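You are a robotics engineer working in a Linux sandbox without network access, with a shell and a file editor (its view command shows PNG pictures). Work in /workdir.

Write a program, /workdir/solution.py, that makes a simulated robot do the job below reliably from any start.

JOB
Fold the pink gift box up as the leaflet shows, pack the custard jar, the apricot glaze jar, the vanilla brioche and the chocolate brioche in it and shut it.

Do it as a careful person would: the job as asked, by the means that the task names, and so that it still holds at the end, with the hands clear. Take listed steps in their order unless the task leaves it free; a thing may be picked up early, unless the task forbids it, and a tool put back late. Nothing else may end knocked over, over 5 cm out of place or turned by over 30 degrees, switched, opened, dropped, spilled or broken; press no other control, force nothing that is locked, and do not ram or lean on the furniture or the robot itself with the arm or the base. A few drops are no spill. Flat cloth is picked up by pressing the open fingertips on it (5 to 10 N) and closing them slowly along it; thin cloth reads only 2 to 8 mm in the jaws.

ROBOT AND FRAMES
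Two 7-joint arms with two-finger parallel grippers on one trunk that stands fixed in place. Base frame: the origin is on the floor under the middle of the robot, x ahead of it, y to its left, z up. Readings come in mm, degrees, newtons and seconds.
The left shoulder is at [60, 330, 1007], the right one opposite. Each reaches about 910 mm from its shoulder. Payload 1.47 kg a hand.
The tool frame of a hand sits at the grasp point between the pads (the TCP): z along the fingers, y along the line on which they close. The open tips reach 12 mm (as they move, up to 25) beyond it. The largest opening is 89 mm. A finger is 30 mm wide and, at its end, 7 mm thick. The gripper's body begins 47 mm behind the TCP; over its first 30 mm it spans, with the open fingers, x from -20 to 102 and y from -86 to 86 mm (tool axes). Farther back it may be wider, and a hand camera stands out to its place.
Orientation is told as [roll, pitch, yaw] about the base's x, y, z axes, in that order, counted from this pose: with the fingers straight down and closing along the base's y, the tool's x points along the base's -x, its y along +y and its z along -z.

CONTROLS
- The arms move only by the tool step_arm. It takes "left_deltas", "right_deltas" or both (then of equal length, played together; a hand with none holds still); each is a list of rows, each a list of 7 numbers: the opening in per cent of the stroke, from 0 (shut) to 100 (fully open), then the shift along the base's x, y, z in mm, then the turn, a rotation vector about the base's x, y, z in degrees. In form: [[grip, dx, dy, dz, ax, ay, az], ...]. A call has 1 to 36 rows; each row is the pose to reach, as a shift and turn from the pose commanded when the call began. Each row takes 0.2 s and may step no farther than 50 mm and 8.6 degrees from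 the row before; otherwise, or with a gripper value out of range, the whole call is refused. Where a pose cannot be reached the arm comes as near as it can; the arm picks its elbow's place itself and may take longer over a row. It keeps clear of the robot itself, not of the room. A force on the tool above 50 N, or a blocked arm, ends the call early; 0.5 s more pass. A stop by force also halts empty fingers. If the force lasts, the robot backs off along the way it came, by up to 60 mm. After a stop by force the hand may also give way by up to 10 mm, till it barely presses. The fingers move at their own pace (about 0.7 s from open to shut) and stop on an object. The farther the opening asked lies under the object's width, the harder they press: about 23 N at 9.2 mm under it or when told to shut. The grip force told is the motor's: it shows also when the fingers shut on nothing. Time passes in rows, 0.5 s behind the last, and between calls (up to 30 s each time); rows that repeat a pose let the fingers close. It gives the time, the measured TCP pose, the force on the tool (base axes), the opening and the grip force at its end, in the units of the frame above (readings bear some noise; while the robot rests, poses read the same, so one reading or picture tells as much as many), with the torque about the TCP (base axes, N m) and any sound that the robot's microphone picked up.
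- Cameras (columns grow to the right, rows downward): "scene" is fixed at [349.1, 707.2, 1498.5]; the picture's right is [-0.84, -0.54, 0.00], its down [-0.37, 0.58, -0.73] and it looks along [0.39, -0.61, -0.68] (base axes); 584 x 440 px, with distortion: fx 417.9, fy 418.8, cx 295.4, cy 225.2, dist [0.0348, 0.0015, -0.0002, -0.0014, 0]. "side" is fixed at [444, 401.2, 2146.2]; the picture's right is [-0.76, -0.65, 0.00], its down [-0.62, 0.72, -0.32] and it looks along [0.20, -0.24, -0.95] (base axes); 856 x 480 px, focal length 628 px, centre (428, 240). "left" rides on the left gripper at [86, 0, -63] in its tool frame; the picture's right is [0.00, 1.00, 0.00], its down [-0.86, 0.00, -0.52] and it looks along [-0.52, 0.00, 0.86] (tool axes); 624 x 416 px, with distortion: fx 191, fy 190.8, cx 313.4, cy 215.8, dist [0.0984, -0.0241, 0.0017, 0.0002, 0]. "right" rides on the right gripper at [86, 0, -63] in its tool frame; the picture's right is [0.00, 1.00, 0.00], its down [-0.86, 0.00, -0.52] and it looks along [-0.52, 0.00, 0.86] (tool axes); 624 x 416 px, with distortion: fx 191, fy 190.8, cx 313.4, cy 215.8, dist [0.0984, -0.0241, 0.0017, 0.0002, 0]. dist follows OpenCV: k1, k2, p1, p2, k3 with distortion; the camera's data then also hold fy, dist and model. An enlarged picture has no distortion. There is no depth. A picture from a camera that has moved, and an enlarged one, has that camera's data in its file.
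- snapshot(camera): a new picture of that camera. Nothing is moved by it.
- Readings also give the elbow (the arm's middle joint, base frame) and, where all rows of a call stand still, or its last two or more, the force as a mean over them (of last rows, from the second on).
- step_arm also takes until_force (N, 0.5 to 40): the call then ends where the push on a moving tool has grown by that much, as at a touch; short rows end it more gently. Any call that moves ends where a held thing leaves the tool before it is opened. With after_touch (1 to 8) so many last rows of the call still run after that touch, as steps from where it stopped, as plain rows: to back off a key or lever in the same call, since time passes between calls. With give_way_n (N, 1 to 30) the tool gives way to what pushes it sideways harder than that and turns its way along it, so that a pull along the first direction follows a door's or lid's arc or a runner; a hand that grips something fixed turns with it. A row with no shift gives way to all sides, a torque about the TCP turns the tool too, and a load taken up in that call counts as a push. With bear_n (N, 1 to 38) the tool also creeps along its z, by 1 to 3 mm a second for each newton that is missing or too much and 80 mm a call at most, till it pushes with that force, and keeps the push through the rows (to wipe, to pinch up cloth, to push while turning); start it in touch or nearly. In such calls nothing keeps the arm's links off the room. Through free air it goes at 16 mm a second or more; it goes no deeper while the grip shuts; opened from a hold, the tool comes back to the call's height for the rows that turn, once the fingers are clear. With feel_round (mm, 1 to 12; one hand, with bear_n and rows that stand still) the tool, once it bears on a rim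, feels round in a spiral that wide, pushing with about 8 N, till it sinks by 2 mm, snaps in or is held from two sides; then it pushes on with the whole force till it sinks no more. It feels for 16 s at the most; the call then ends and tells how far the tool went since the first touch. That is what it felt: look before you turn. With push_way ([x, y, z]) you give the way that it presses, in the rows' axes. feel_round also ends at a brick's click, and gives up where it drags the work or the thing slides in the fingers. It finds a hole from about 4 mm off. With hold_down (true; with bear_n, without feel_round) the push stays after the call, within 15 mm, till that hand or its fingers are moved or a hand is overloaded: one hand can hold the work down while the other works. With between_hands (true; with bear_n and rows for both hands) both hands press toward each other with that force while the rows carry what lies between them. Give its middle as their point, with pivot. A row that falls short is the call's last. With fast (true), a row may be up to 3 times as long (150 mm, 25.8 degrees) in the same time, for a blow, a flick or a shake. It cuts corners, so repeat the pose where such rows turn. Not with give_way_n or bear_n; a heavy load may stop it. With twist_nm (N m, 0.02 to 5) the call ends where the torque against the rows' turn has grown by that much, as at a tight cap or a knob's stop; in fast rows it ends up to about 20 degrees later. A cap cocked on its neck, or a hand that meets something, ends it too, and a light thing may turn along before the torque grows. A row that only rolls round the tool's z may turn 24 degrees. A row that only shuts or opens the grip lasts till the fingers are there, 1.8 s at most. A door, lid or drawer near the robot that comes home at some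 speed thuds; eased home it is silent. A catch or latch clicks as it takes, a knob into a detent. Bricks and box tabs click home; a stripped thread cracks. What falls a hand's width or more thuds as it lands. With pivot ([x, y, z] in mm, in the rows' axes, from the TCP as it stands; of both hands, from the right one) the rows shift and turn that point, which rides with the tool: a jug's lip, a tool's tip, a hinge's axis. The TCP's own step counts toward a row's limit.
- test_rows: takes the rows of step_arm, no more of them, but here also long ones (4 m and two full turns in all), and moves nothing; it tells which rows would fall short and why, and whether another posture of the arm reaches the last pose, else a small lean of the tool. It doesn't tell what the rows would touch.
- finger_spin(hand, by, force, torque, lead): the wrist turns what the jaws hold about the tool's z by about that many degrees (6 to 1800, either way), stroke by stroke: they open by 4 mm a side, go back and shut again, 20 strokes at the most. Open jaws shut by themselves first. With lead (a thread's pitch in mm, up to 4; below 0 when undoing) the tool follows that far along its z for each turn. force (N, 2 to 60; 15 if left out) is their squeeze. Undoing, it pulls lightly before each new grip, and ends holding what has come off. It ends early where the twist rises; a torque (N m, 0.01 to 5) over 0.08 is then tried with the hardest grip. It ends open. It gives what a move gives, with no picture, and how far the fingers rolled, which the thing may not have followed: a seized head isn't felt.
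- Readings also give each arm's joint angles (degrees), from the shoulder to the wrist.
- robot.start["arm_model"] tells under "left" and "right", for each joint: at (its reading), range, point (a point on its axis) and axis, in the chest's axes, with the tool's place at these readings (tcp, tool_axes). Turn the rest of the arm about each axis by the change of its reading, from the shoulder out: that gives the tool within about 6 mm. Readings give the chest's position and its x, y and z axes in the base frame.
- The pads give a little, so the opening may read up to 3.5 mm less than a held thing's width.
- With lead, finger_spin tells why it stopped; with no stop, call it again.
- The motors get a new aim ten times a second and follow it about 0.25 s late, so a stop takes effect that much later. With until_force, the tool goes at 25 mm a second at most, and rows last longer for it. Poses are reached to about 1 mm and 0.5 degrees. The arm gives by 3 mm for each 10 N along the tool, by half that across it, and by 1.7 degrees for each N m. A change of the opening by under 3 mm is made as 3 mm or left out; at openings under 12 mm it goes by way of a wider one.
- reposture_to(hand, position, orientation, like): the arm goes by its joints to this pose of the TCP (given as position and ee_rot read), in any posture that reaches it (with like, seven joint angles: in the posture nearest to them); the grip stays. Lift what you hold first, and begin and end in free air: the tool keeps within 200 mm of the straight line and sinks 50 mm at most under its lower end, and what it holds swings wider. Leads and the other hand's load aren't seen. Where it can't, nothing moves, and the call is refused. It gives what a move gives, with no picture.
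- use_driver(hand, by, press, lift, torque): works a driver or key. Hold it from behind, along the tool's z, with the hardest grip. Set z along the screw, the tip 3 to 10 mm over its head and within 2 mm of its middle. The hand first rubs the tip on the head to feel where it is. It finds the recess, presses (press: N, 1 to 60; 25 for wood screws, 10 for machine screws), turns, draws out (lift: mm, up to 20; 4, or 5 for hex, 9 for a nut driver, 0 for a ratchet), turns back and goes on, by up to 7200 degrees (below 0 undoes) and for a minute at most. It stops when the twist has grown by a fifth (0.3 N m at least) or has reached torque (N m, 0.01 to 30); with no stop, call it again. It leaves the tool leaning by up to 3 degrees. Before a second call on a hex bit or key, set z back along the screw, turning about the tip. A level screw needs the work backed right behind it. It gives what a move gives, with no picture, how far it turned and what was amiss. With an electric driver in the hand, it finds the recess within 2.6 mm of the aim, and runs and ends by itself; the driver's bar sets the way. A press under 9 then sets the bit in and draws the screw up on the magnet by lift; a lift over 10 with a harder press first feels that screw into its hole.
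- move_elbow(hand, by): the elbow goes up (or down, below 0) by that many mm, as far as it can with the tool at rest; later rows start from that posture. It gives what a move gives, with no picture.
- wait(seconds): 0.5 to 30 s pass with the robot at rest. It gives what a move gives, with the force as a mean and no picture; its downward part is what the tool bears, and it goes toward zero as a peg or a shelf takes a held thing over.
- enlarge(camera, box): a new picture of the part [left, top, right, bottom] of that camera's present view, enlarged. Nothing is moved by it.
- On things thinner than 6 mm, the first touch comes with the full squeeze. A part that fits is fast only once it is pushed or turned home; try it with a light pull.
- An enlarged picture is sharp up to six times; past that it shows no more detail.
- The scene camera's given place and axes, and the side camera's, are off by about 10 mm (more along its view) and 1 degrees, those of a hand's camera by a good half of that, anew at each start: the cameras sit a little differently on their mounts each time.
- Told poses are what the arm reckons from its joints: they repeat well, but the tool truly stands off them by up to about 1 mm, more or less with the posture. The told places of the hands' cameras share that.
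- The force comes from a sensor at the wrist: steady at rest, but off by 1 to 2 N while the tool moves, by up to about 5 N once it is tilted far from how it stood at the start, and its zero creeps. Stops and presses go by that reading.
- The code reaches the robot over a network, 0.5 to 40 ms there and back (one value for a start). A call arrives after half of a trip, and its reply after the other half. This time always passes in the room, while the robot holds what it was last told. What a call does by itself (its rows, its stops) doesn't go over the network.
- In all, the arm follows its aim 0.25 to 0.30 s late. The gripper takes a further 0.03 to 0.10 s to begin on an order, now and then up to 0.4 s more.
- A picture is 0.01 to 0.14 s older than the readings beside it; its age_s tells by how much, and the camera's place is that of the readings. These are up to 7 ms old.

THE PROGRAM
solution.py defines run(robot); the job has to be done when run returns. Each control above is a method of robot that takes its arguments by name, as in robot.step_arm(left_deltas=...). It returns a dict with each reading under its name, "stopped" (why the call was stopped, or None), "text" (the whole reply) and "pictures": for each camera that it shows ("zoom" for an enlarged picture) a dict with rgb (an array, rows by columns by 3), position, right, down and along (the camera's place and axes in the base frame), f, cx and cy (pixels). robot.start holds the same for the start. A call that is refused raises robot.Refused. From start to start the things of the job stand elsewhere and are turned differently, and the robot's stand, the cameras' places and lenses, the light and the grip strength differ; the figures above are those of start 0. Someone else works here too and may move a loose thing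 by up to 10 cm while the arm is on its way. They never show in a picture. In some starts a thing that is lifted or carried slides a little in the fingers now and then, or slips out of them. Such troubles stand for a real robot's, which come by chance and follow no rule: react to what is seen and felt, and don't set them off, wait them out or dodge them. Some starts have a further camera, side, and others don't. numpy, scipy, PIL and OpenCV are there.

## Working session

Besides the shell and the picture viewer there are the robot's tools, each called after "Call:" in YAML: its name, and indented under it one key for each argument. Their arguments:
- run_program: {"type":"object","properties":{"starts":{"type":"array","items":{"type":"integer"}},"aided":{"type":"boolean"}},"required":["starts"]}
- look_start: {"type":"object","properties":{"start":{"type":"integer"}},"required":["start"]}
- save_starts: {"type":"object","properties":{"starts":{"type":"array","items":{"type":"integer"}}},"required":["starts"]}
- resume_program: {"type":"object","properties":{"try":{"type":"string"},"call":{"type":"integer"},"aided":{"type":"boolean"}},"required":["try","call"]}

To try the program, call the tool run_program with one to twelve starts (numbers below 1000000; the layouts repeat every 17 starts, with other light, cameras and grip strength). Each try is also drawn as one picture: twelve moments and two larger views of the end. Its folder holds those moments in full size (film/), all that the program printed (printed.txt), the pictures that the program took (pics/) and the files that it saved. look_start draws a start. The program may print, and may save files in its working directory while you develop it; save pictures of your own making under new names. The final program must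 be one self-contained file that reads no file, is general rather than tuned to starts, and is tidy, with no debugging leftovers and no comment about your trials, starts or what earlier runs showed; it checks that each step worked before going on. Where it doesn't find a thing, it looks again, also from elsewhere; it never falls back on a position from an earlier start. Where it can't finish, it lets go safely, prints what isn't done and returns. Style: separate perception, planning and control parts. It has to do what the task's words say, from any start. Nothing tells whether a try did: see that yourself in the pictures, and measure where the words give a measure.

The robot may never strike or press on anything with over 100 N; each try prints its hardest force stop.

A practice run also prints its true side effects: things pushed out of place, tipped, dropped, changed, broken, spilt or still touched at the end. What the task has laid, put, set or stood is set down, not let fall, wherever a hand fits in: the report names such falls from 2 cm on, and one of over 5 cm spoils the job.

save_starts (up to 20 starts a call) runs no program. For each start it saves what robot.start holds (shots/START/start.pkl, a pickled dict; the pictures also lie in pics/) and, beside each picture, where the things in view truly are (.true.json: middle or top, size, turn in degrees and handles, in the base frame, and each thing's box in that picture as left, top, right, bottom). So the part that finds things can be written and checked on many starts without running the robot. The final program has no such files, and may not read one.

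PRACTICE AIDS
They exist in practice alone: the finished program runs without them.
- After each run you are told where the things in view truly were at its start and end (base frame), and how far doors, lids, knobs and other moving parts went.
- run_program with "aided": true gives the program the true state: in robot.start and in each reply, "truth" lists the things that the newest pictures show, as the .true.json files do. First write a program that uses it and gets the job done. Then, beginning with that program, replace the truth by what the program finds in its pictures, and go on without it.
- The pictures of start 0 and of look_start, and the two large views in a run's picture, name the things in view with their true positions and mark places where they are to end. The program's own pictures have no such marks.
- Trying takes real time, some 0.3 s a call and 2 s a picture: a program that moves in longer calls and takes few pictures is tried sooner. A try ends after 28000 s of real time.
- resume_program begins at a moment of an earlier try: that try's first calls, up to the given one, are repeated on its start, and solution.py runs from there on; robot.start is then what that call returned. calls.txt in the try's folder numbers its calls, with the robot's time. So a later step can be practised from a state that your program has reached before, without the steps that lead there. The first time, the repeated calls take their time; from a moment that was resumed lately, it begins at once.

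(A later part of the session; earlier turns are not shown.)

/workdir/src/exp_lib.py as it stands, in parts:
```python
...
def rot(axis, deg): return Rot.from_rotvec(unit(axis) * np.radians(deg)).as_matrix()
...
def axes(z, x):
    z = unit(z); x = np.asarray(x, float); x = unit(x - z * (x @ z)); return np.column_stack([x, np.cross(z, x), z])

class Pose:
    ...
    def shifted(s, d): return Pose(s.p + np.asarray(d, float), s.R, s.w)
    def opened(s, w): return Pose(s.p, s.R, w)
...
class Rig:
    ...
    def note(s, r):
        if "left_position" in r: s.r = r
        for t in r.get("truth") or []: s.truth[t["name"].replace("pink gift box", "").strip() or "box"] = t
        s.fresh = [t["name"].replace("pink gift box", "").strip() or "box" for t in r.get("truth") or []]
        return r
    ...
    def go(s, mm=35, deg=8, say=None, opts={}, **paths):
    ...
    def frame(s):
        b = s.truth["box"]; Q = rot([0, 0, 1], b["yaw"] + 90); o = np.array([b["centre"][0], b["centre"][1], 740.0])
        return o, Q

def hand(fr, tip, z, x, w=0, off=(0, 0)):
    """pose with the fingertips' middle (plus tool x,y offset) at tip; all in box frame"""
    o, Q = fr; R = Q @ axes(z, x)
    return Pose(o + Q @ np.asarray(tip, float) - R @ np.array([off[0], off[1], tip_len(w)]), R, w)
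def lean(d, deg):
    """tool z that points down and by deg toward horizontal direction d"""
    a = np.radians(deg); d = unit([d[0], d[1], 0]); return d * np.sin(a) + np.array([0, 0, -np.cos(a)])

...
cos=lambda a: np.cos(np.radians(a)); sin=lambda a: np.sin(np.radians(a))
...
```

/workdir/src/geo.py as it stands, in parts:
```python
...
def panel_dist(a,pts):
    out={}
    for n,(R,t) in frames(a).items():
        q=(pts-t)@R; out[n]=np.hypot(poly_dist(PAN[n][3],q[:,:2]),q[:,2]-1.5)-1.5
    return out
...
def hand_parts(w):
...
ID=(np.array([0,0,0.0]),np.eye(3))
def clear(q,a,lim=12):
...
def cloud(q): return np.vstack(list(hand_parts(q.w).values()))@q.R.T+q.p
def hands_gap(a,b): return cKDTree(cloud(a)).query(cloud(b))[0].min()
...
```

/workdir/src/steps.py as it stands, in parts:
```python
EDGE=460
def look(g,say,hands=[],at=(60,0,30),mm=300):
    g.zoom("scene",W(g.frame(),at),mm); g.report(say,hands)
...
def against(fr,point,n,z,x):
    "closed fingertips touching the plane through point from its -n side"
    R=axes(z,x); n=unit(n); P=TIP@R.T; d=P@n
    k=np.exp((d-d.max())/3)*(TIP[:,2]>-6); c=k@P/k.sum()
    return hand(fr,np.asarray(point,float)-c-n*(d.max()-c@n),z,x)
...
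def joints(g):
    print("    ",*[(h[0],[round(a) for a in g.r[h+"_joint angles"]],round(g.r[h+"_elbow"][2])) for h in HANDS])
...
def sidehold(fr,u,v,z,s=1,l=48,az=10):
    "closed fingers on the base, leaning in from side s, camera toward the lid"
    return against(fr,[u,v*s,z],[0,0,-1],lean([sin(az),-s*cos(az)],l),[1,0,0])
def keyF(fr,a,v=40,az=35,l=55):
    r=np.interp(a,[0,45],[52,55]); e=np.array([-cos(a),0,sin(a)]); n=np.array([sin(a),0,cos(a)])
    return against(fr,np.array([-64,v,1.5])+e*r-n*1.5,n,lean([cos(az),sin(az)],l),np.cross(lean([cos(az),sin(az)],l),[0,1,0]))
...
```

Call:
resume_program:
  try: "020_start0"
  call: 75
  aided: true

```text
start 0: the program ran to its end; ended at 372 s after 38 calls; force stops 0; side effects: none; picture: runs/021_start0/film.png
truly, at the start (base frame, mm): pink gift box middle [562.0, 131.0, 741.0], turned -84.0 degrees; custard jar middle [673.0, -223.0, 774.0], turned -175.0 degrees; pink gift box inside top [566.0, 132.0, 743.0], turned -84.0 degrees; apricot glaze jar middle [771.0, -304.0, 774.0], turned -175.0 degrees; vanilla brioche middle [762.0, -215.0, 774.0], turned 5.0 degrees; chocolate brioche middle [681.0, -313.0, 774.0], turned 5.0 degrees; pink gift box front wall middle [463.0, 121.0, 741.0], turned to 0.0 degrees (shut 90.0, open 0.0); pink gift box right front ear middle [477.0, -7.0, 741.0], turned to 0.0 degrees (shut 90.0, open 0.0); pink gift box left front ear middle [451.0, 249.0, 741.0], turned to -0.0 degrees (shut 90.0, open 0.0); pink gift box right outer wall middle [576.0, -7.0, 741.0], turned to 0.0 degrees (shut 90.0, open 0.0); pink gift box left outer wall middle [548.0, 270.0, 741.0], turned to 0.0 degrees (shut 90.0, open 0.0); pink gift box right wall top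 middle [580.0, -46.0, 741.0], turned to 0.0 degrees (shut 90.0, open 0.0); pink gift box back wall middle [661.0, 141.0, 741.0], turned to -0.0 degrees (shut 90.0, open 0.0); pink gift box left wall top middle [544.0, 308.0, 741.0], turned to 0.0 degrees (shut 90.0, open 0.0); pink gift box right inner wall middle [584.0, -84.0, 741.0], turned to 0.0 degrees (shut 90.0, open 0.0); pink gift box right back ear middle [673.0, 13.0, 741.0], turned to 0.0 degrees (shut 90.0, open 0.0)
truly, at the end (base frame, mm): pink gift box middle [558.0, 177.0, 742.0], turned -83.0 degrees; custard jar middle [673.0, -223.0, 774.0], turned -175.0 degrees; pink gift box inside top [562.0, 177.0, 743.0], turned -83.0 degrees; apricot glaze jar middle [771.0, -304.0, 774.0], turned -175.0 degrees; vanilla brioche middle [762.0, -215.0, 774.0], turned 5.0 degrees; chocolate brioche middle [681.0, -313.0, 774.0], turned 5.0 degrees; pink gift box left front ear middle [472.0, 296.0, 775.0], turned to -1.3 degrees (shut 90.0, open 0.0); pink gift box left lid wing middle [642.0, 306.0, 871.0], turned to 7.4 degrees (shut 90.0, open 0.0); pink gift box left inner wall middle [532.0, 391.0, 742.0], turned to -0.0 degrees (shut 90.0, open 0.0); pink gift box left wall top middle [536.0, 353.0, 742.0], turned to 0.1 degrees (shut 90.0, open 0.0); pink gift box tuck flap middle [691.0, 193.0, 958.0], turned to -0.0 degrees (shut 90.0, open 0.0); pink gift box left outer wall middle [541.0, 315.0, 742.0], turned to 0.2 degrees (shut 90.0, open 0.0); pink gift box front wall middle [488.0, 168.0, 776.0], turned to 79.9 degrees (shut 90.0, open 0.0); pink gift box lid middle [659.0, 189.0, 869.0], turned to -6.3 degrees (shut 90.0, open 0.0); pink gift box left back ear middle [623.0, 313.0, 772.0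], turned to -19.8 degrees (shut 90.0, open 0.0); pink gift box back wall middle [630.0, 186.0, 776.0], turned to 76.2 degrees (shut 90.0, open 0.0)
truly, parts that move: pink gift box front wall turns from 90 (shut) to 0 (open) degrees: 0 at the start, -4.8 to 135.1 on the way, 79.9 at the end; pink gift box right front ear turns from 90 (shut) to 0 (open) degrees: 0 at the start, -1.4 to 2.5 on the way, -1.3 at the end; pink gift box left front ear turns from 90 (shut) to 0 (open) degrees: -0 at the start, -1.5 to -0 on the way, -1.3 at the end; pink gift box right outer wall turns from 90 (shut) to 0 (open) degrees: 0 at the start, 0 to 0.6 on the way, 0 at the end; pink gift box left outer wall turns from 90 (shut) to 0 (open) degrees: 0 at the start, 0 to 2 on the way, 0.2 at the end; pink gift box right wall top turns from 90 (shut) to 0 (open) degrees: 0 at the start, 0 to 0 on the way, 0 at the end; pink gift box back wall turns from 90 (shut) to 0 (open) degrees: -0 at the start, -1 to 149.7 on the way, 76.2 at the end; pink gift box left wall top turns from 90 (shut) to 0 (open) degrees: 0 at the start, 0 to 0.1 on the way, 0.1 at the end
in #7 lF(0.6,0.8,10.7) rF(-5.5,-0.3,0.9) e(-2.1,0.6,0.1) | 556,178,741 y-85 t0 BW=76 FW=135 LBE=-20 LLW=8 lid=-6
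out #10 lF(0.9,0.2,9.1) rF(0.0,0.2,-0.2) | 556,177,741 y-85 t0 BW=76 FW=76 LBE=-20 LLW=8 lid=-6
in #13 lF(1.2,0.3,9.0) rF(-5.1,-0.6,1.3) e(-2.2,0.6,-0.0) | 556,177,741 y-85 t0 BW=76 FW=135 LBE=-20 LLW=8 lid=-6
held #14 lF(1.4,0.3,8.8) rF(-3.8,-0.2,1.0) | 557,177,741 y-84 t0 BW=76 FW=135 LBE=-20 LLW=8 lid=-6
out #17 lF(1.3,0.3,8.7) rF(0.1,-0.0,-0.2) | 557,177,741 y-84 t0 BW=76 FW=80 LBE=-20 LLW=8 lid=-6
in #20 lF(1.5,0.1,8.8) rF(-4.2,-0.4,0.8) e(-1.5,0.5,0.2) | 557,177,741 y-84 t0 BW=76 FW=135 LBE=-20 LLW=8 lid=-6
held #21 lF(1.3,0.2,8.8) rF(-3.7,-0.2,1.3) | 558,177,741 y-84 t0 BW=76 FW=135 LBE=-20 LLW=8 lid=-6
out #24 lF(1.2,0.3,9.0) rF(-0.1,-0.1,-0.2) | 558,177,741 y-84 t0 BW=76 FW=80 LBE=-20 LLW=8 lid=-6
in #27 lF(1.5,-0.1,8.7) rF(-4.0,0.2,0.6) e(-1.6,0.6,-0.0) | 558,177,741 y-84 t0 BW=76 FW=134 LBE=-20 LLW=8 lid=-6
held #28 lF(1.4,0.2,8.9) rF(-3.6,-0.0,0.9) | 559,177,741 y-84 t0 BW=76 FW=134 LBE=-20 LLW=8 lid=-6
held #29 lF(1.4,0.2,9.1) rF(-3.3,0.0,1.0) | 559,177,741 y-83 t0 BW=76 FW=134 LBE=-20 LLW=8 lid=-6
out #32 lF(1.1,0.3,9.2) rF(-0.1,0.2,-0.2) | 559,177,741 y-83 t0 BW=76 FW=80 LBE=-20 LLW=8 lid=-6
later #34 lF(0.6,0.3,9.4) rF(0.0,0.2,-0.2) | 559,177,741 y-83 t0 BW=76 FW=80 LBE=-20 LLW=8 lid=-6
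done #39 lF(0.1,-0.3,0.1) rF(-0.1,-0.2,0.1) | 558,177,742 y-83 t0 BW=76 FW=80 LBE=-20 LLW=7 lid=-6
```

```bash
cd /workdir
cat >> src/steps.py <<'EOF'
def earpush(fr,w,s,b,z,x,A=85,h=36,r=44):
    nw=np.array([-w*sin(A),0,cos(A)]); V=np.array([0,s,0.0])
    e=V*cos(b)+nw*sin(b); n=-V*sin(b)+nw*cos(b)
    return against(fr,np.array([w*(64+h*cos(A)),s*100,1.5+h*sin(A)])+r*e-1.5*n,n,z,x)
def attitude(s,l,az,roll):
    "leaning in from side s by l, turned toward the lid by az; roll 0 = camera on top, 90 = camera toward the lid"
    d=np.array([sin(az),-s*cos(az),0]); z=lean(d,l); return z,rot(z,-s*roll)@axes(z,d)[:,0]
def midhold(fr,s,z,u=0,v=35):
    return against(fr,[u,s*v,z],[0,0,-1],*attitude(s,18,0,180))
EOF
cat > /tmp/t3.py <<'EOF'
import sys; sys.path.insert(0,'/workdir/src')
from geo import *
exec(open('/workdir/src/steps.py').read())
print(attitude(1,30,0,90)[1],attitude(-1,30,0,90)[1])
hd=midhold(ID,-1,3); tree=cKDTree(cloud(hd))
print(clear(hd,{'FW':88,'BW':88,'RFE':82,'RBE':82}))
for w,name in ((-1,'LFE'),(1,'LBE')):
  res=[]
  for l in ((10,25,40) if w<0 else (35,45,55)):
    for az in (-15,0,15,30):
      for roll in (0,45,90,135,180):
        z,x=attitude(1,l,az,roll); d=99; who=''
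        for b in (-20,20,60,100,138):
            q=earpush(ID,w,1,b,z,x); a={'FW':84,'BW':84,'LLW':8,'lid':-3,'LFE':82,name:b}
            P=hand_parts(0); X=np.vstack([P[k][::2] for k in ('link','body','cam')])@q.R.T+q.p; Fg=np.vstack([P['f+'][::4],P['f-'][::4]])@q.R.T+q.p
            for n,y in panel_dist(a,X).items():
                y=y.min()+(8 if n==name else 0)
                if y<d: d=y; who=f"{n}@{b}"
            y=min(tree.query(X)[0].min()-15,X[:,2].min()-5)
            if y<d: d=y; who=f"hold/table@{b}"
        res.append((d,who,l,az,roll))
  res.sort(key=lambda r:-r[0])
  for r in res[:9]: print(name,round(r[0],1),*r[1:])
EOF
time python3 /tmp/t3.py
```

```text
[ 1.00000000e+00 -5.55111512e-17  1.66533454e-16] [1.00000000e+00 5.55111512e-17 1.66533454e-16]
f+/base:-1 f-/base:-1 link/lid:11 cam/RFE:8 cam/RBE:8
LFE 19.6 LFE@-20 40 -15 0
LFE 19.4 FW@138 25 0 135
LFE 19.3 hold/table@138 40 -15 180
LFE 18.7 LLW@100 40 -15 45
LFE 18.3 LFE@-20 25 -15 180
LFE 18.1 LBE@138 40 0 135
LFE 17.5 LLW@100 40 0 45
LFE 16.5 LFE@138 25 0 45
LFE 15.6 LFE@138 10 15 135
LBE 13.6 LLW@60 55 0 90
LBE 6.9 LFE@138 55 15 90
LBE 4.8 LLW@138 45 0 90
LBE 3.1 LFE@138 45 15 135
LBE 2.6 LLW@138 45 15 90
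LBE 1.6 LFE@138 45 15 180
LBE 1.0 LLW@138 35 15 180
LBE 0.5 LLW@138 55 0 135
LBE 0.2 LLW@20 35 15 90
real	0m11.301s
user	0m11.383s
sys	0m0.047s
```

```bash
cd /workdir; sed -i 's/attitude(s,18,0,180)/attitude(s,15,0,180)/' src/steps.py; cat >> src/steps.py <<'EOF'
NAME={1:"left",-1:"right"}
def shift_box(g,s,x,y):
    h=NAME[s]; fr=g.frame(); d=np.array([x,y,740.0])-fr[0]
    g.go(**{h:[midhold(fr,s,160,v=0),midhold(fr,s,12,v=0)]}); g.go(**{h:midhold(fr,s,-1,v=0)},mm=5)
    g.go(**{h:g.cmd[h].shifted(d)},mm=10); g.go(**{h:g.cmd[h].shifted([0,0,14])},mm=10); look(g,"shifted")
def ears(g,s,top=142,hold=10):
    h,o=NAME[s],NAME[-s]; fr=g.frame()
    if g.cmd[o].p[2]>850: g.go(**{o:midhold(fr,-s,160)})
    g.go(**{o:midhold(fr,-s,12)}); g.go(**{o:midhold(fr,-s,-4)},mm=5)
    for w,att,b0 in ((1,(55,0,90),-38),(-1,(40,-15,0),-20)):
        K=lambda b:earpush(fr,w,s,b,*attitude(s,*att)); arc=lambda a,b:[K(x) for x in np.linspace(a,b,int(abs(b-a)/8)+2)]
        out=fr[1]@np.array([0,s*50,0.0])
        g.go(**{h:[K(b0).shifted(out+[0,0,80]),K(b0).shifted(out),K(b0)]})
        for a,b in ((b0,45),(45,100),(100,top)): g.go(**{h:arc(a,b)},mm=12); look(g,f"ear{b}",[h],at=(0,s*100,40),mm=130)
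        g.note(g.robot.wait(seconds=hold))
        g.go(**{h:arc(top,60)+[K(60).shifted(out+[0,0,40])]},mm=12); look(g,"back",[h],at=(0,s*100,40),mm=130)
    joints(g)
EOF
cat > /tmp/e.py <<'EOF'
def run(robot):
    g = Rig(robot); g.cams={"scene":g.note(robot.snapshot(camera="scene"))["pictures"]["scene"]}
    fr=g.frame(); to=(np.array([EDGE+36,185,740.0]),np.eye(3))
    P=lambda f,z:hand(f,[0,215,z],[0,0,-1],[0,1,0],85)
    g.go(left=[P(fr,120),P(fr,15)]); g.go(left=P(fr,-3),mm=4)
    for i in range(3): g.go(left=P(to,-3),mm=10,deg=3)
    for i in range(2): g.go(left=P(to,15))
    g.go(left=P(to,120)); g.go(left=P(to,120).opened(0)); look(g,"dragged")
    ears(g,1)
EOF
tail -2 runs/021_start0/calls.txt; cat src/exp_lib.py src/steps.py /tmp/e.py > solution.py
```

```text
112 372.3 s reposture_to
113 372.3 s enlarge
```

Call:
resume_program:
  try: "021_start0"
  call: 112
  aided: true

```text
start 0: the program ran to its end; ended at 445 s after 34 calls; force stops 0; side effects: giftbox is still touched; picture: runs/022_start0/film.png
truly, at the start (base frame, mm): pink gift box middle [562.0, 131.0, 741.0], turned -84.0 degrees; custard jar middle [673.0, -223.0, 774.0], turned -175.0 degrees; pink gift box inside top [566.0, 132.0, 743.0], turned -84.0 degrees; apricot glaze jar middle [771.0, -304.0, 774.0], turned -175.0 degrees; vanilla brioche middle [762.0, -215.0, 774.0], turned 5.0 degrees; chocolate brioche middle [681.0, -313.0, 774.0], turned 5.0 degrees; pink gift box front wall middle [463.0, 121.0, 741.0], turned to 0.0 degrees (shut 90.0, open 0.0); pink gift box right front ear middle [477.0, -7.0, 741.0], turned to 0.0 degrees (shut 90.0, open 0.0); pink gift box left front ear middle [451.0, 249.0, 741.0], turned to -0.0 degrees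 (shut 90.0, open 0.0); pink gift box right outer wall middle [576.0, -7.0, 741.0], turned to 0.0 degrees (shut 90.0, open 0.0); pink gift box left outer wall middle [548.0, 270.0, 741.0], turned to 0.0 degrees (shut 90.0, open 0.0); pink gift box right wall top middle [580.0, -46.0, 741.0], turned to 0.0 degrees (shut 90.0, open 0.0); pink gift box back wall middle [661.0, 141.0, 741.0], turned to -0.0 degrees (shut 90.0, open 0.0); pink gift box left wall top middle [544.0, 308.0, 741.0], turned to 0.0 degrees (shut 90.0, open 0.0); pink gift box right inner wall middle [584.0, -84.0, 741.0], turned to 0.0 degrees (shut 90.0, open 0.0); pink gift box right back ear middle [673.0, 13.0, 741.0], turned to 0.0 degrees (shut 90.0, open 0.0)
truly, at the end (base frame, mm): pink gift box middle [535.0, 163.0, 741.0], turned -93.0 degrees; custard jar middle [673.0, -223.0, 774.0], turned -175.0 degrees; pink gift box inside top [539.0, 163.0, 743.0], turned -93.0 degrees; apricot glaze jar middle [771.0, -304.0, 774.0], turned -175.0 degrees; vanilla brioche middle [762.0, -215.0, 774.0], turned 5.0 degrees; chocolate brioche middle [681.0, -313.0, 774.0], turned 5.0 degrees; pink gift box front wall middle [458.0, 167.0, 774.0], turned to 67.7 degrees (shut 90.0, open 0.0); pink gift box back wall middle [608.0, 159.0, 776.0], turned to 74.6 degrees (shut 90.0, open 0.0); pink gift box left inner wall middle [547.0, 379.0, 742.0], turned to 0.0 degrees (shut 90.0, open 0.0); pink gift box left wall top middle [545.0, 341.0, 742.0], turned to 0.0 degrees (shut 90.0, open 0.0); pink gift box left front ear middle [491.0, 268.0, 784.0], turned to 86.2 degrees (shut 90.0, open 0.0); pink gift box right outer wall middle [527.0, 24.0, 742.0], turned to 0.0 degrees (shut 90.0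, open 0.0); pink gift box left back ear middle [586.0, 265.0, 782.0], turned to 81.5 degrees (shut 90.0, open 0.0); pink gift box right front ear middle [450.0, 39.0, 773.0], turned to -1.3 degrees (shut 90.0, open 0.0); pink gift box left outer wall middle [543.0, 302.0, 742.0], turned to 0.0 degrees (shut 90.0, open 0.0); pink gift box right back ear middle [609.0, 31.0, 772.0], turned to -17.8 degrees (shut 90.0, open 0.0)
truly, parts that move: pink gift box front wall turns from 90 (shut) to 0 (open) degrees: 0 at the start, 0 to 135.1 on the way, 67.7 at the end; pink gift box right front ear turns from 90 (shut) to 0 (open) degrees: 0 at the start, -1.4 to 0 on the way, -1.3 at the end; pink gift box left front ear turns from 90 (shut) to 0 (open) degrees: -0 at the start, -1.5 to 146.8 on the way, 86.2 at the end; pink gift box right outer wall turns from 90 (shut) to 0 (open) degrees: 0 at the start, 0 to 0 on the way, 0 at the end; pink gift box left outer wall turns from 90 (shut) to 0 (open) degrees: 0 at the start, 0 to 0.4 on the way, 0 at the end; pink gift box right wall top turns from 90 (shut) to 0 (open) degrees: 0 at the start, 0 to 0 on the way, 0 at the end; pink gift box back wall turns from 90 (shut) to 0 (open) degrees: -0 at the start, -0 to 90.3 on the way, 74.6 at the end; pink gift box left wall top turns from 90 (shut) to 0 (open) degrees: 0 at the start, 0 to 0.1 on the way, 0 at the end
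   ! stopped in row 1 (left hand): the held thing left the tool; the commanded pose is now the measured one
dragged #12 lF(0.1,-0.2,0.2) rF(-0.2,0.0,0.1) | 519,183,742 y-87 t0 BW=76 FW=80 LBE=-20 LLW=7 lid=-6
ear45 #18 lF(0.4,1.0,-0.8) rF(-2.2,-2.1,9.3) | 520,184,741 y-87 t0 BW=90 FW=80 LBE=44 LLW=7 RBE=-20
ear100 #20 lF(-0.0,1.6,-0.1) rF(-2.1,-2.0,9.4) | 520,184,741 y-87 t0 BW=90 FW=80 LBE=101 LLW=7
ear142 #22 lF(-0.7,0.6,0.6) rF(-2.3,-2.0,9.6) | 520,184,741 y-87 t0 BW=77 FW=80 LBE=139 LLW=7 RBE=-20
back #25 lF(-0.3,0.2,-0.2) rF(-2.2,-2.0,9.6) | 520,184,741 y-87 t0 BW=76 FW=80 LBE=82 LLW=7 RBE=-19
ear45 #28 lF(-1.8,2.3,-0.5) rF(0.8,-1.0,8.2) | 525,184,741 y-90 t0 BW=76 FW=94 LBE=82 LFE=26 RBE=-19
ear100 #30 lF(-0.8,5.7,-0.8) e(1.2,4.4,0.9) rF(1.1,-4.7,10.1) | 537,169,742 y-96 t0 BW=75 FW=92 LBE=82 LFE=68 RBE=-18
ear142 #32 lF(0.4,1.3,0.0) rF(0.0,-4.6,10.3) | 535,163,741 y-93 t0 BW=75 FW=69 LBE=82 LFE=147 RBE=-18
back #35 lF(-0.4,-0.1,0.0) rF(0.3,-4.0,9.9) | 535,163,741 y-93 t0 BW=75 FW=68 LBE=82 LFE=86 RBE=-18
     ('l', [-46, 21, 24, 120, 26, 66, -139], 1263) ('r', [26, 48, 22, 87, -8, 38, 133], 1165)
```

```bash
cd /workdir
cat >> src/steps.py <<'EOF'
def sidepose(fr,s,point,m,t,w,fwd=28,u=-5):
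    "inner fingertip against the card at point=(q,z), whose outward normal is m; tool tilted outward by t"
    back=np.array([-sin(fwd),s*cos(fwd)*sin(t),cos(fwd)*cos(t)]); y=np.array([0,s*cos(t),-sin(t)]); R=axes(-back,[1,0,0])
    F=np.array([(sx*x,yy,z) for x,yy,z in ((12,0,-1),(16,0,-4),(12,-6,0),(16,-6,-4),(8,-11,-5)) for sx in (1,-1)],float)
    P=F[:,:1]*R[:,0]+F[:,1:2]*y+F[:,2:]*R[:,2]; n=-np.array([0,s*m[0],m[1]]); d=P@n
    k=np.exp((d-d.max())/3); c=k@P/k.sum(); c[0]=0
    return hand(fr,np.array([u,s*(103+point[0]),point[1]])-c-n*(d.max()-c@n)+y*w/2,-back,[1,0,0],w)
def keyLift(fr,s,a):
    r=np.interp(a,[0,90],[112,122]); m=(sin(a),-cos(a)); u=np.interp(a,[55,92],[-58,-5])
    drop=np.interp(a,[0,35],[14,0])
    return sidepose(fr,s,(r*cos(a)+(1.5+drop)*m[0],1.5+r*sin(a)+(1.5+drop)*m[1]),m,np.interp(a,[0,60],[52,62]),0,u=u)
ROLL=[(0,62,0,45),(15,62,35,45),(30,60,58,45),(60,42,60,45),(90,20,55,45),(120,7,48,45),(150,0,31,42),(170,0,17,38),(180,0,10,38)]
def keyRoll(fr,s,p):
    t,w,r=[np.interp(p,[k[0] for k in ROLL],[k[i] for k in ROLL]) for i in (1,2,3)]
    m=(cos(p),sin(p)); pt=(-7*sin(p/2)-r*sin(p)+1.5*m[0],73+7*cos(p/2)+r*cos(p)+1.5*m[1])
    return sidepose(fr,s,pt,m,t,w)
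def side_wall(g,s):
    h,o=NAME[s],NAME[-s]; fr=g.frame(); L=lambda say:look(g,say,[h],at=(0,s*110,50),mm=120)
    g.go(**{o:midhold(fr,-s,12,v=30)}); g.go(**{o:midhold(fr,-s,-6,v=30)},mm=5)
    S=keyLift(fr,s,-5); out=fr[1]@np.array([-45,0,0.0])
    g.go(**{h:[S.shifted(out+[0,0,120]),S.shifted(out)]}); g.go(**{h:S},mm=15); joints(g)
    for a,b in ((-5,40),(40,90)): g.go(**{h:[keyLift(fr,s,x) for x in np.arange(a,b+1,5)]},mm=15); L(f"lift{b}")
    for a,b in ((0,60),(60,90),(90,120),(120,150),(150,170),(170,180)): g.go(**{h:[keyRoll(fr,s,x) for x in np.arange(a,b+1,5)]},mm=8); L(f"roll{b}")
    g.go(**{h:[g.cmd[h].opened(6)]*3}); L("squeeze")
    g.go(**{h:[g.cmd[h].opened(30)]*3}); L("open"); joints(g)
    g.go(**{h:g.cmd[h].shifted([-40,0,90])}); L("up")
EOF
cat > /tmp/t1.py <<'EOF'
import sys; sys.path.insert(0,'/workdir/src')
from geo import *
exec(open('/workdir/src/steps.py').read())
h=midhold(ID,-1,3,v=30); B={'FW':82,'BW':84,'LLW':8,'LFE':88,'LBE':88}
for a in (0,20,40,60,75,90):
    q=keyLift(ID,1,a); print(a,f"| {clear(q,dict(B,LOW=a),9)} | gap {hands_gap(q,h):.0f}")
for p in (0,30,60,90,120,150,180):
    q=keyRoll(ID,1,p); print(p,f"| {clear(q,dict(B,LOW=90,LWT=p/2,LIW=p/2),9)} | gap {hands_gap(q,h):.0f}")
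EOF
python3 /tmp/t1.py
cat > /tmp/e.py <<'EOF'
def run(robot):
    g = Rig(robot); g.cams={"scene":g.note(robot.snapshot(camera="scene"))["pictures"]["scene"]}
    g.go(right=g.cmd["right"].shifted([0,0,15]),left=g.cmd["left"].shifted([-30,80,80])); look(g,"go")
    fr=g.frame(); d=np.array([EDGE+32,175,740.0])-fr[0]
    g.go(right=midhold(fr,-1,12,v=0)); g.go(right=midhold(fr,-1,-1,v=0),mm=5)
    g.go(right=g.cmd["right"].shifted(d),mm=10); g.go(right=g.cmd["right"].shifted([0,0,14]),mm=10); look(g,"shifted")
    side_wall(g,1)
EOF
tail -1 runs/022_start0/calls.txt; cat src/exp_lib.py src/steps.py /tmp/e.py > solution.py
```

```text
0 | f+/LIW:1 f-/LIW:4 link/LIW:5 link/table:-25 body/table:-32 | gap 223
20 | f+/LIW:3 link/LIW:6 | gap 220
40 | f+/LIW:1 | gap 196
60 | f+/LIW:1 f-/LIW:6 | gap 162
75 | f+/LIW:-1 f-/LIW:3 | gap 129
90 | f+/LIW:-1 f-/LIW:1 | gap 97
0 | f+/LIW:-1 f-/LIW:1 | gap 97
30 | f+/LIW:-1 f-/LFE:6 f-/LOW:5 f-/LWT:8 | gap 71
60 | f+/LIW:-1 f-/LFE:3 f-/LOW:2 | gap 52
90 | f+/LIW:-1 f-/LFE:3 f-/LOW:1 f-/LWT:6 | gap 46
120 | f+/LIW:-1 f-/LFE:2 f-/LBE:5 f-/LOW:1 f-/LWT:4 | gap 28
150 | f+/LIW:-1 f-/LFE:1 f-/LBE:1 f-/LOW:-0 f-/LWT:0 f-/LIW:7 link/LFE:8 link/LOW:6 link/LWT:6 | gap 34
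180 | f+/LFE:5 f+/LBE:6 f+/LOW:7 f+/LWT:0 f+/LIW:-0 f-/LFE:1 f-/LBE:1 f-/LOW:-0 f-/LWT:0 f-/LIW:7 link/LFE:8 link/LOW:6 link/LWT:6 link/LIW:6 | gap 45
146 445.1 s enlarge
```

```bash
cd /workdir; ls; wc -l src/*.py solution.py
```

```text
pics
runs
sheet.py
shots
solution.py
src
start0
view
  127 src/exp_lib.py
   87 src/geo.py
  122 src/steps.py
  256 solution.py
  592 total
```

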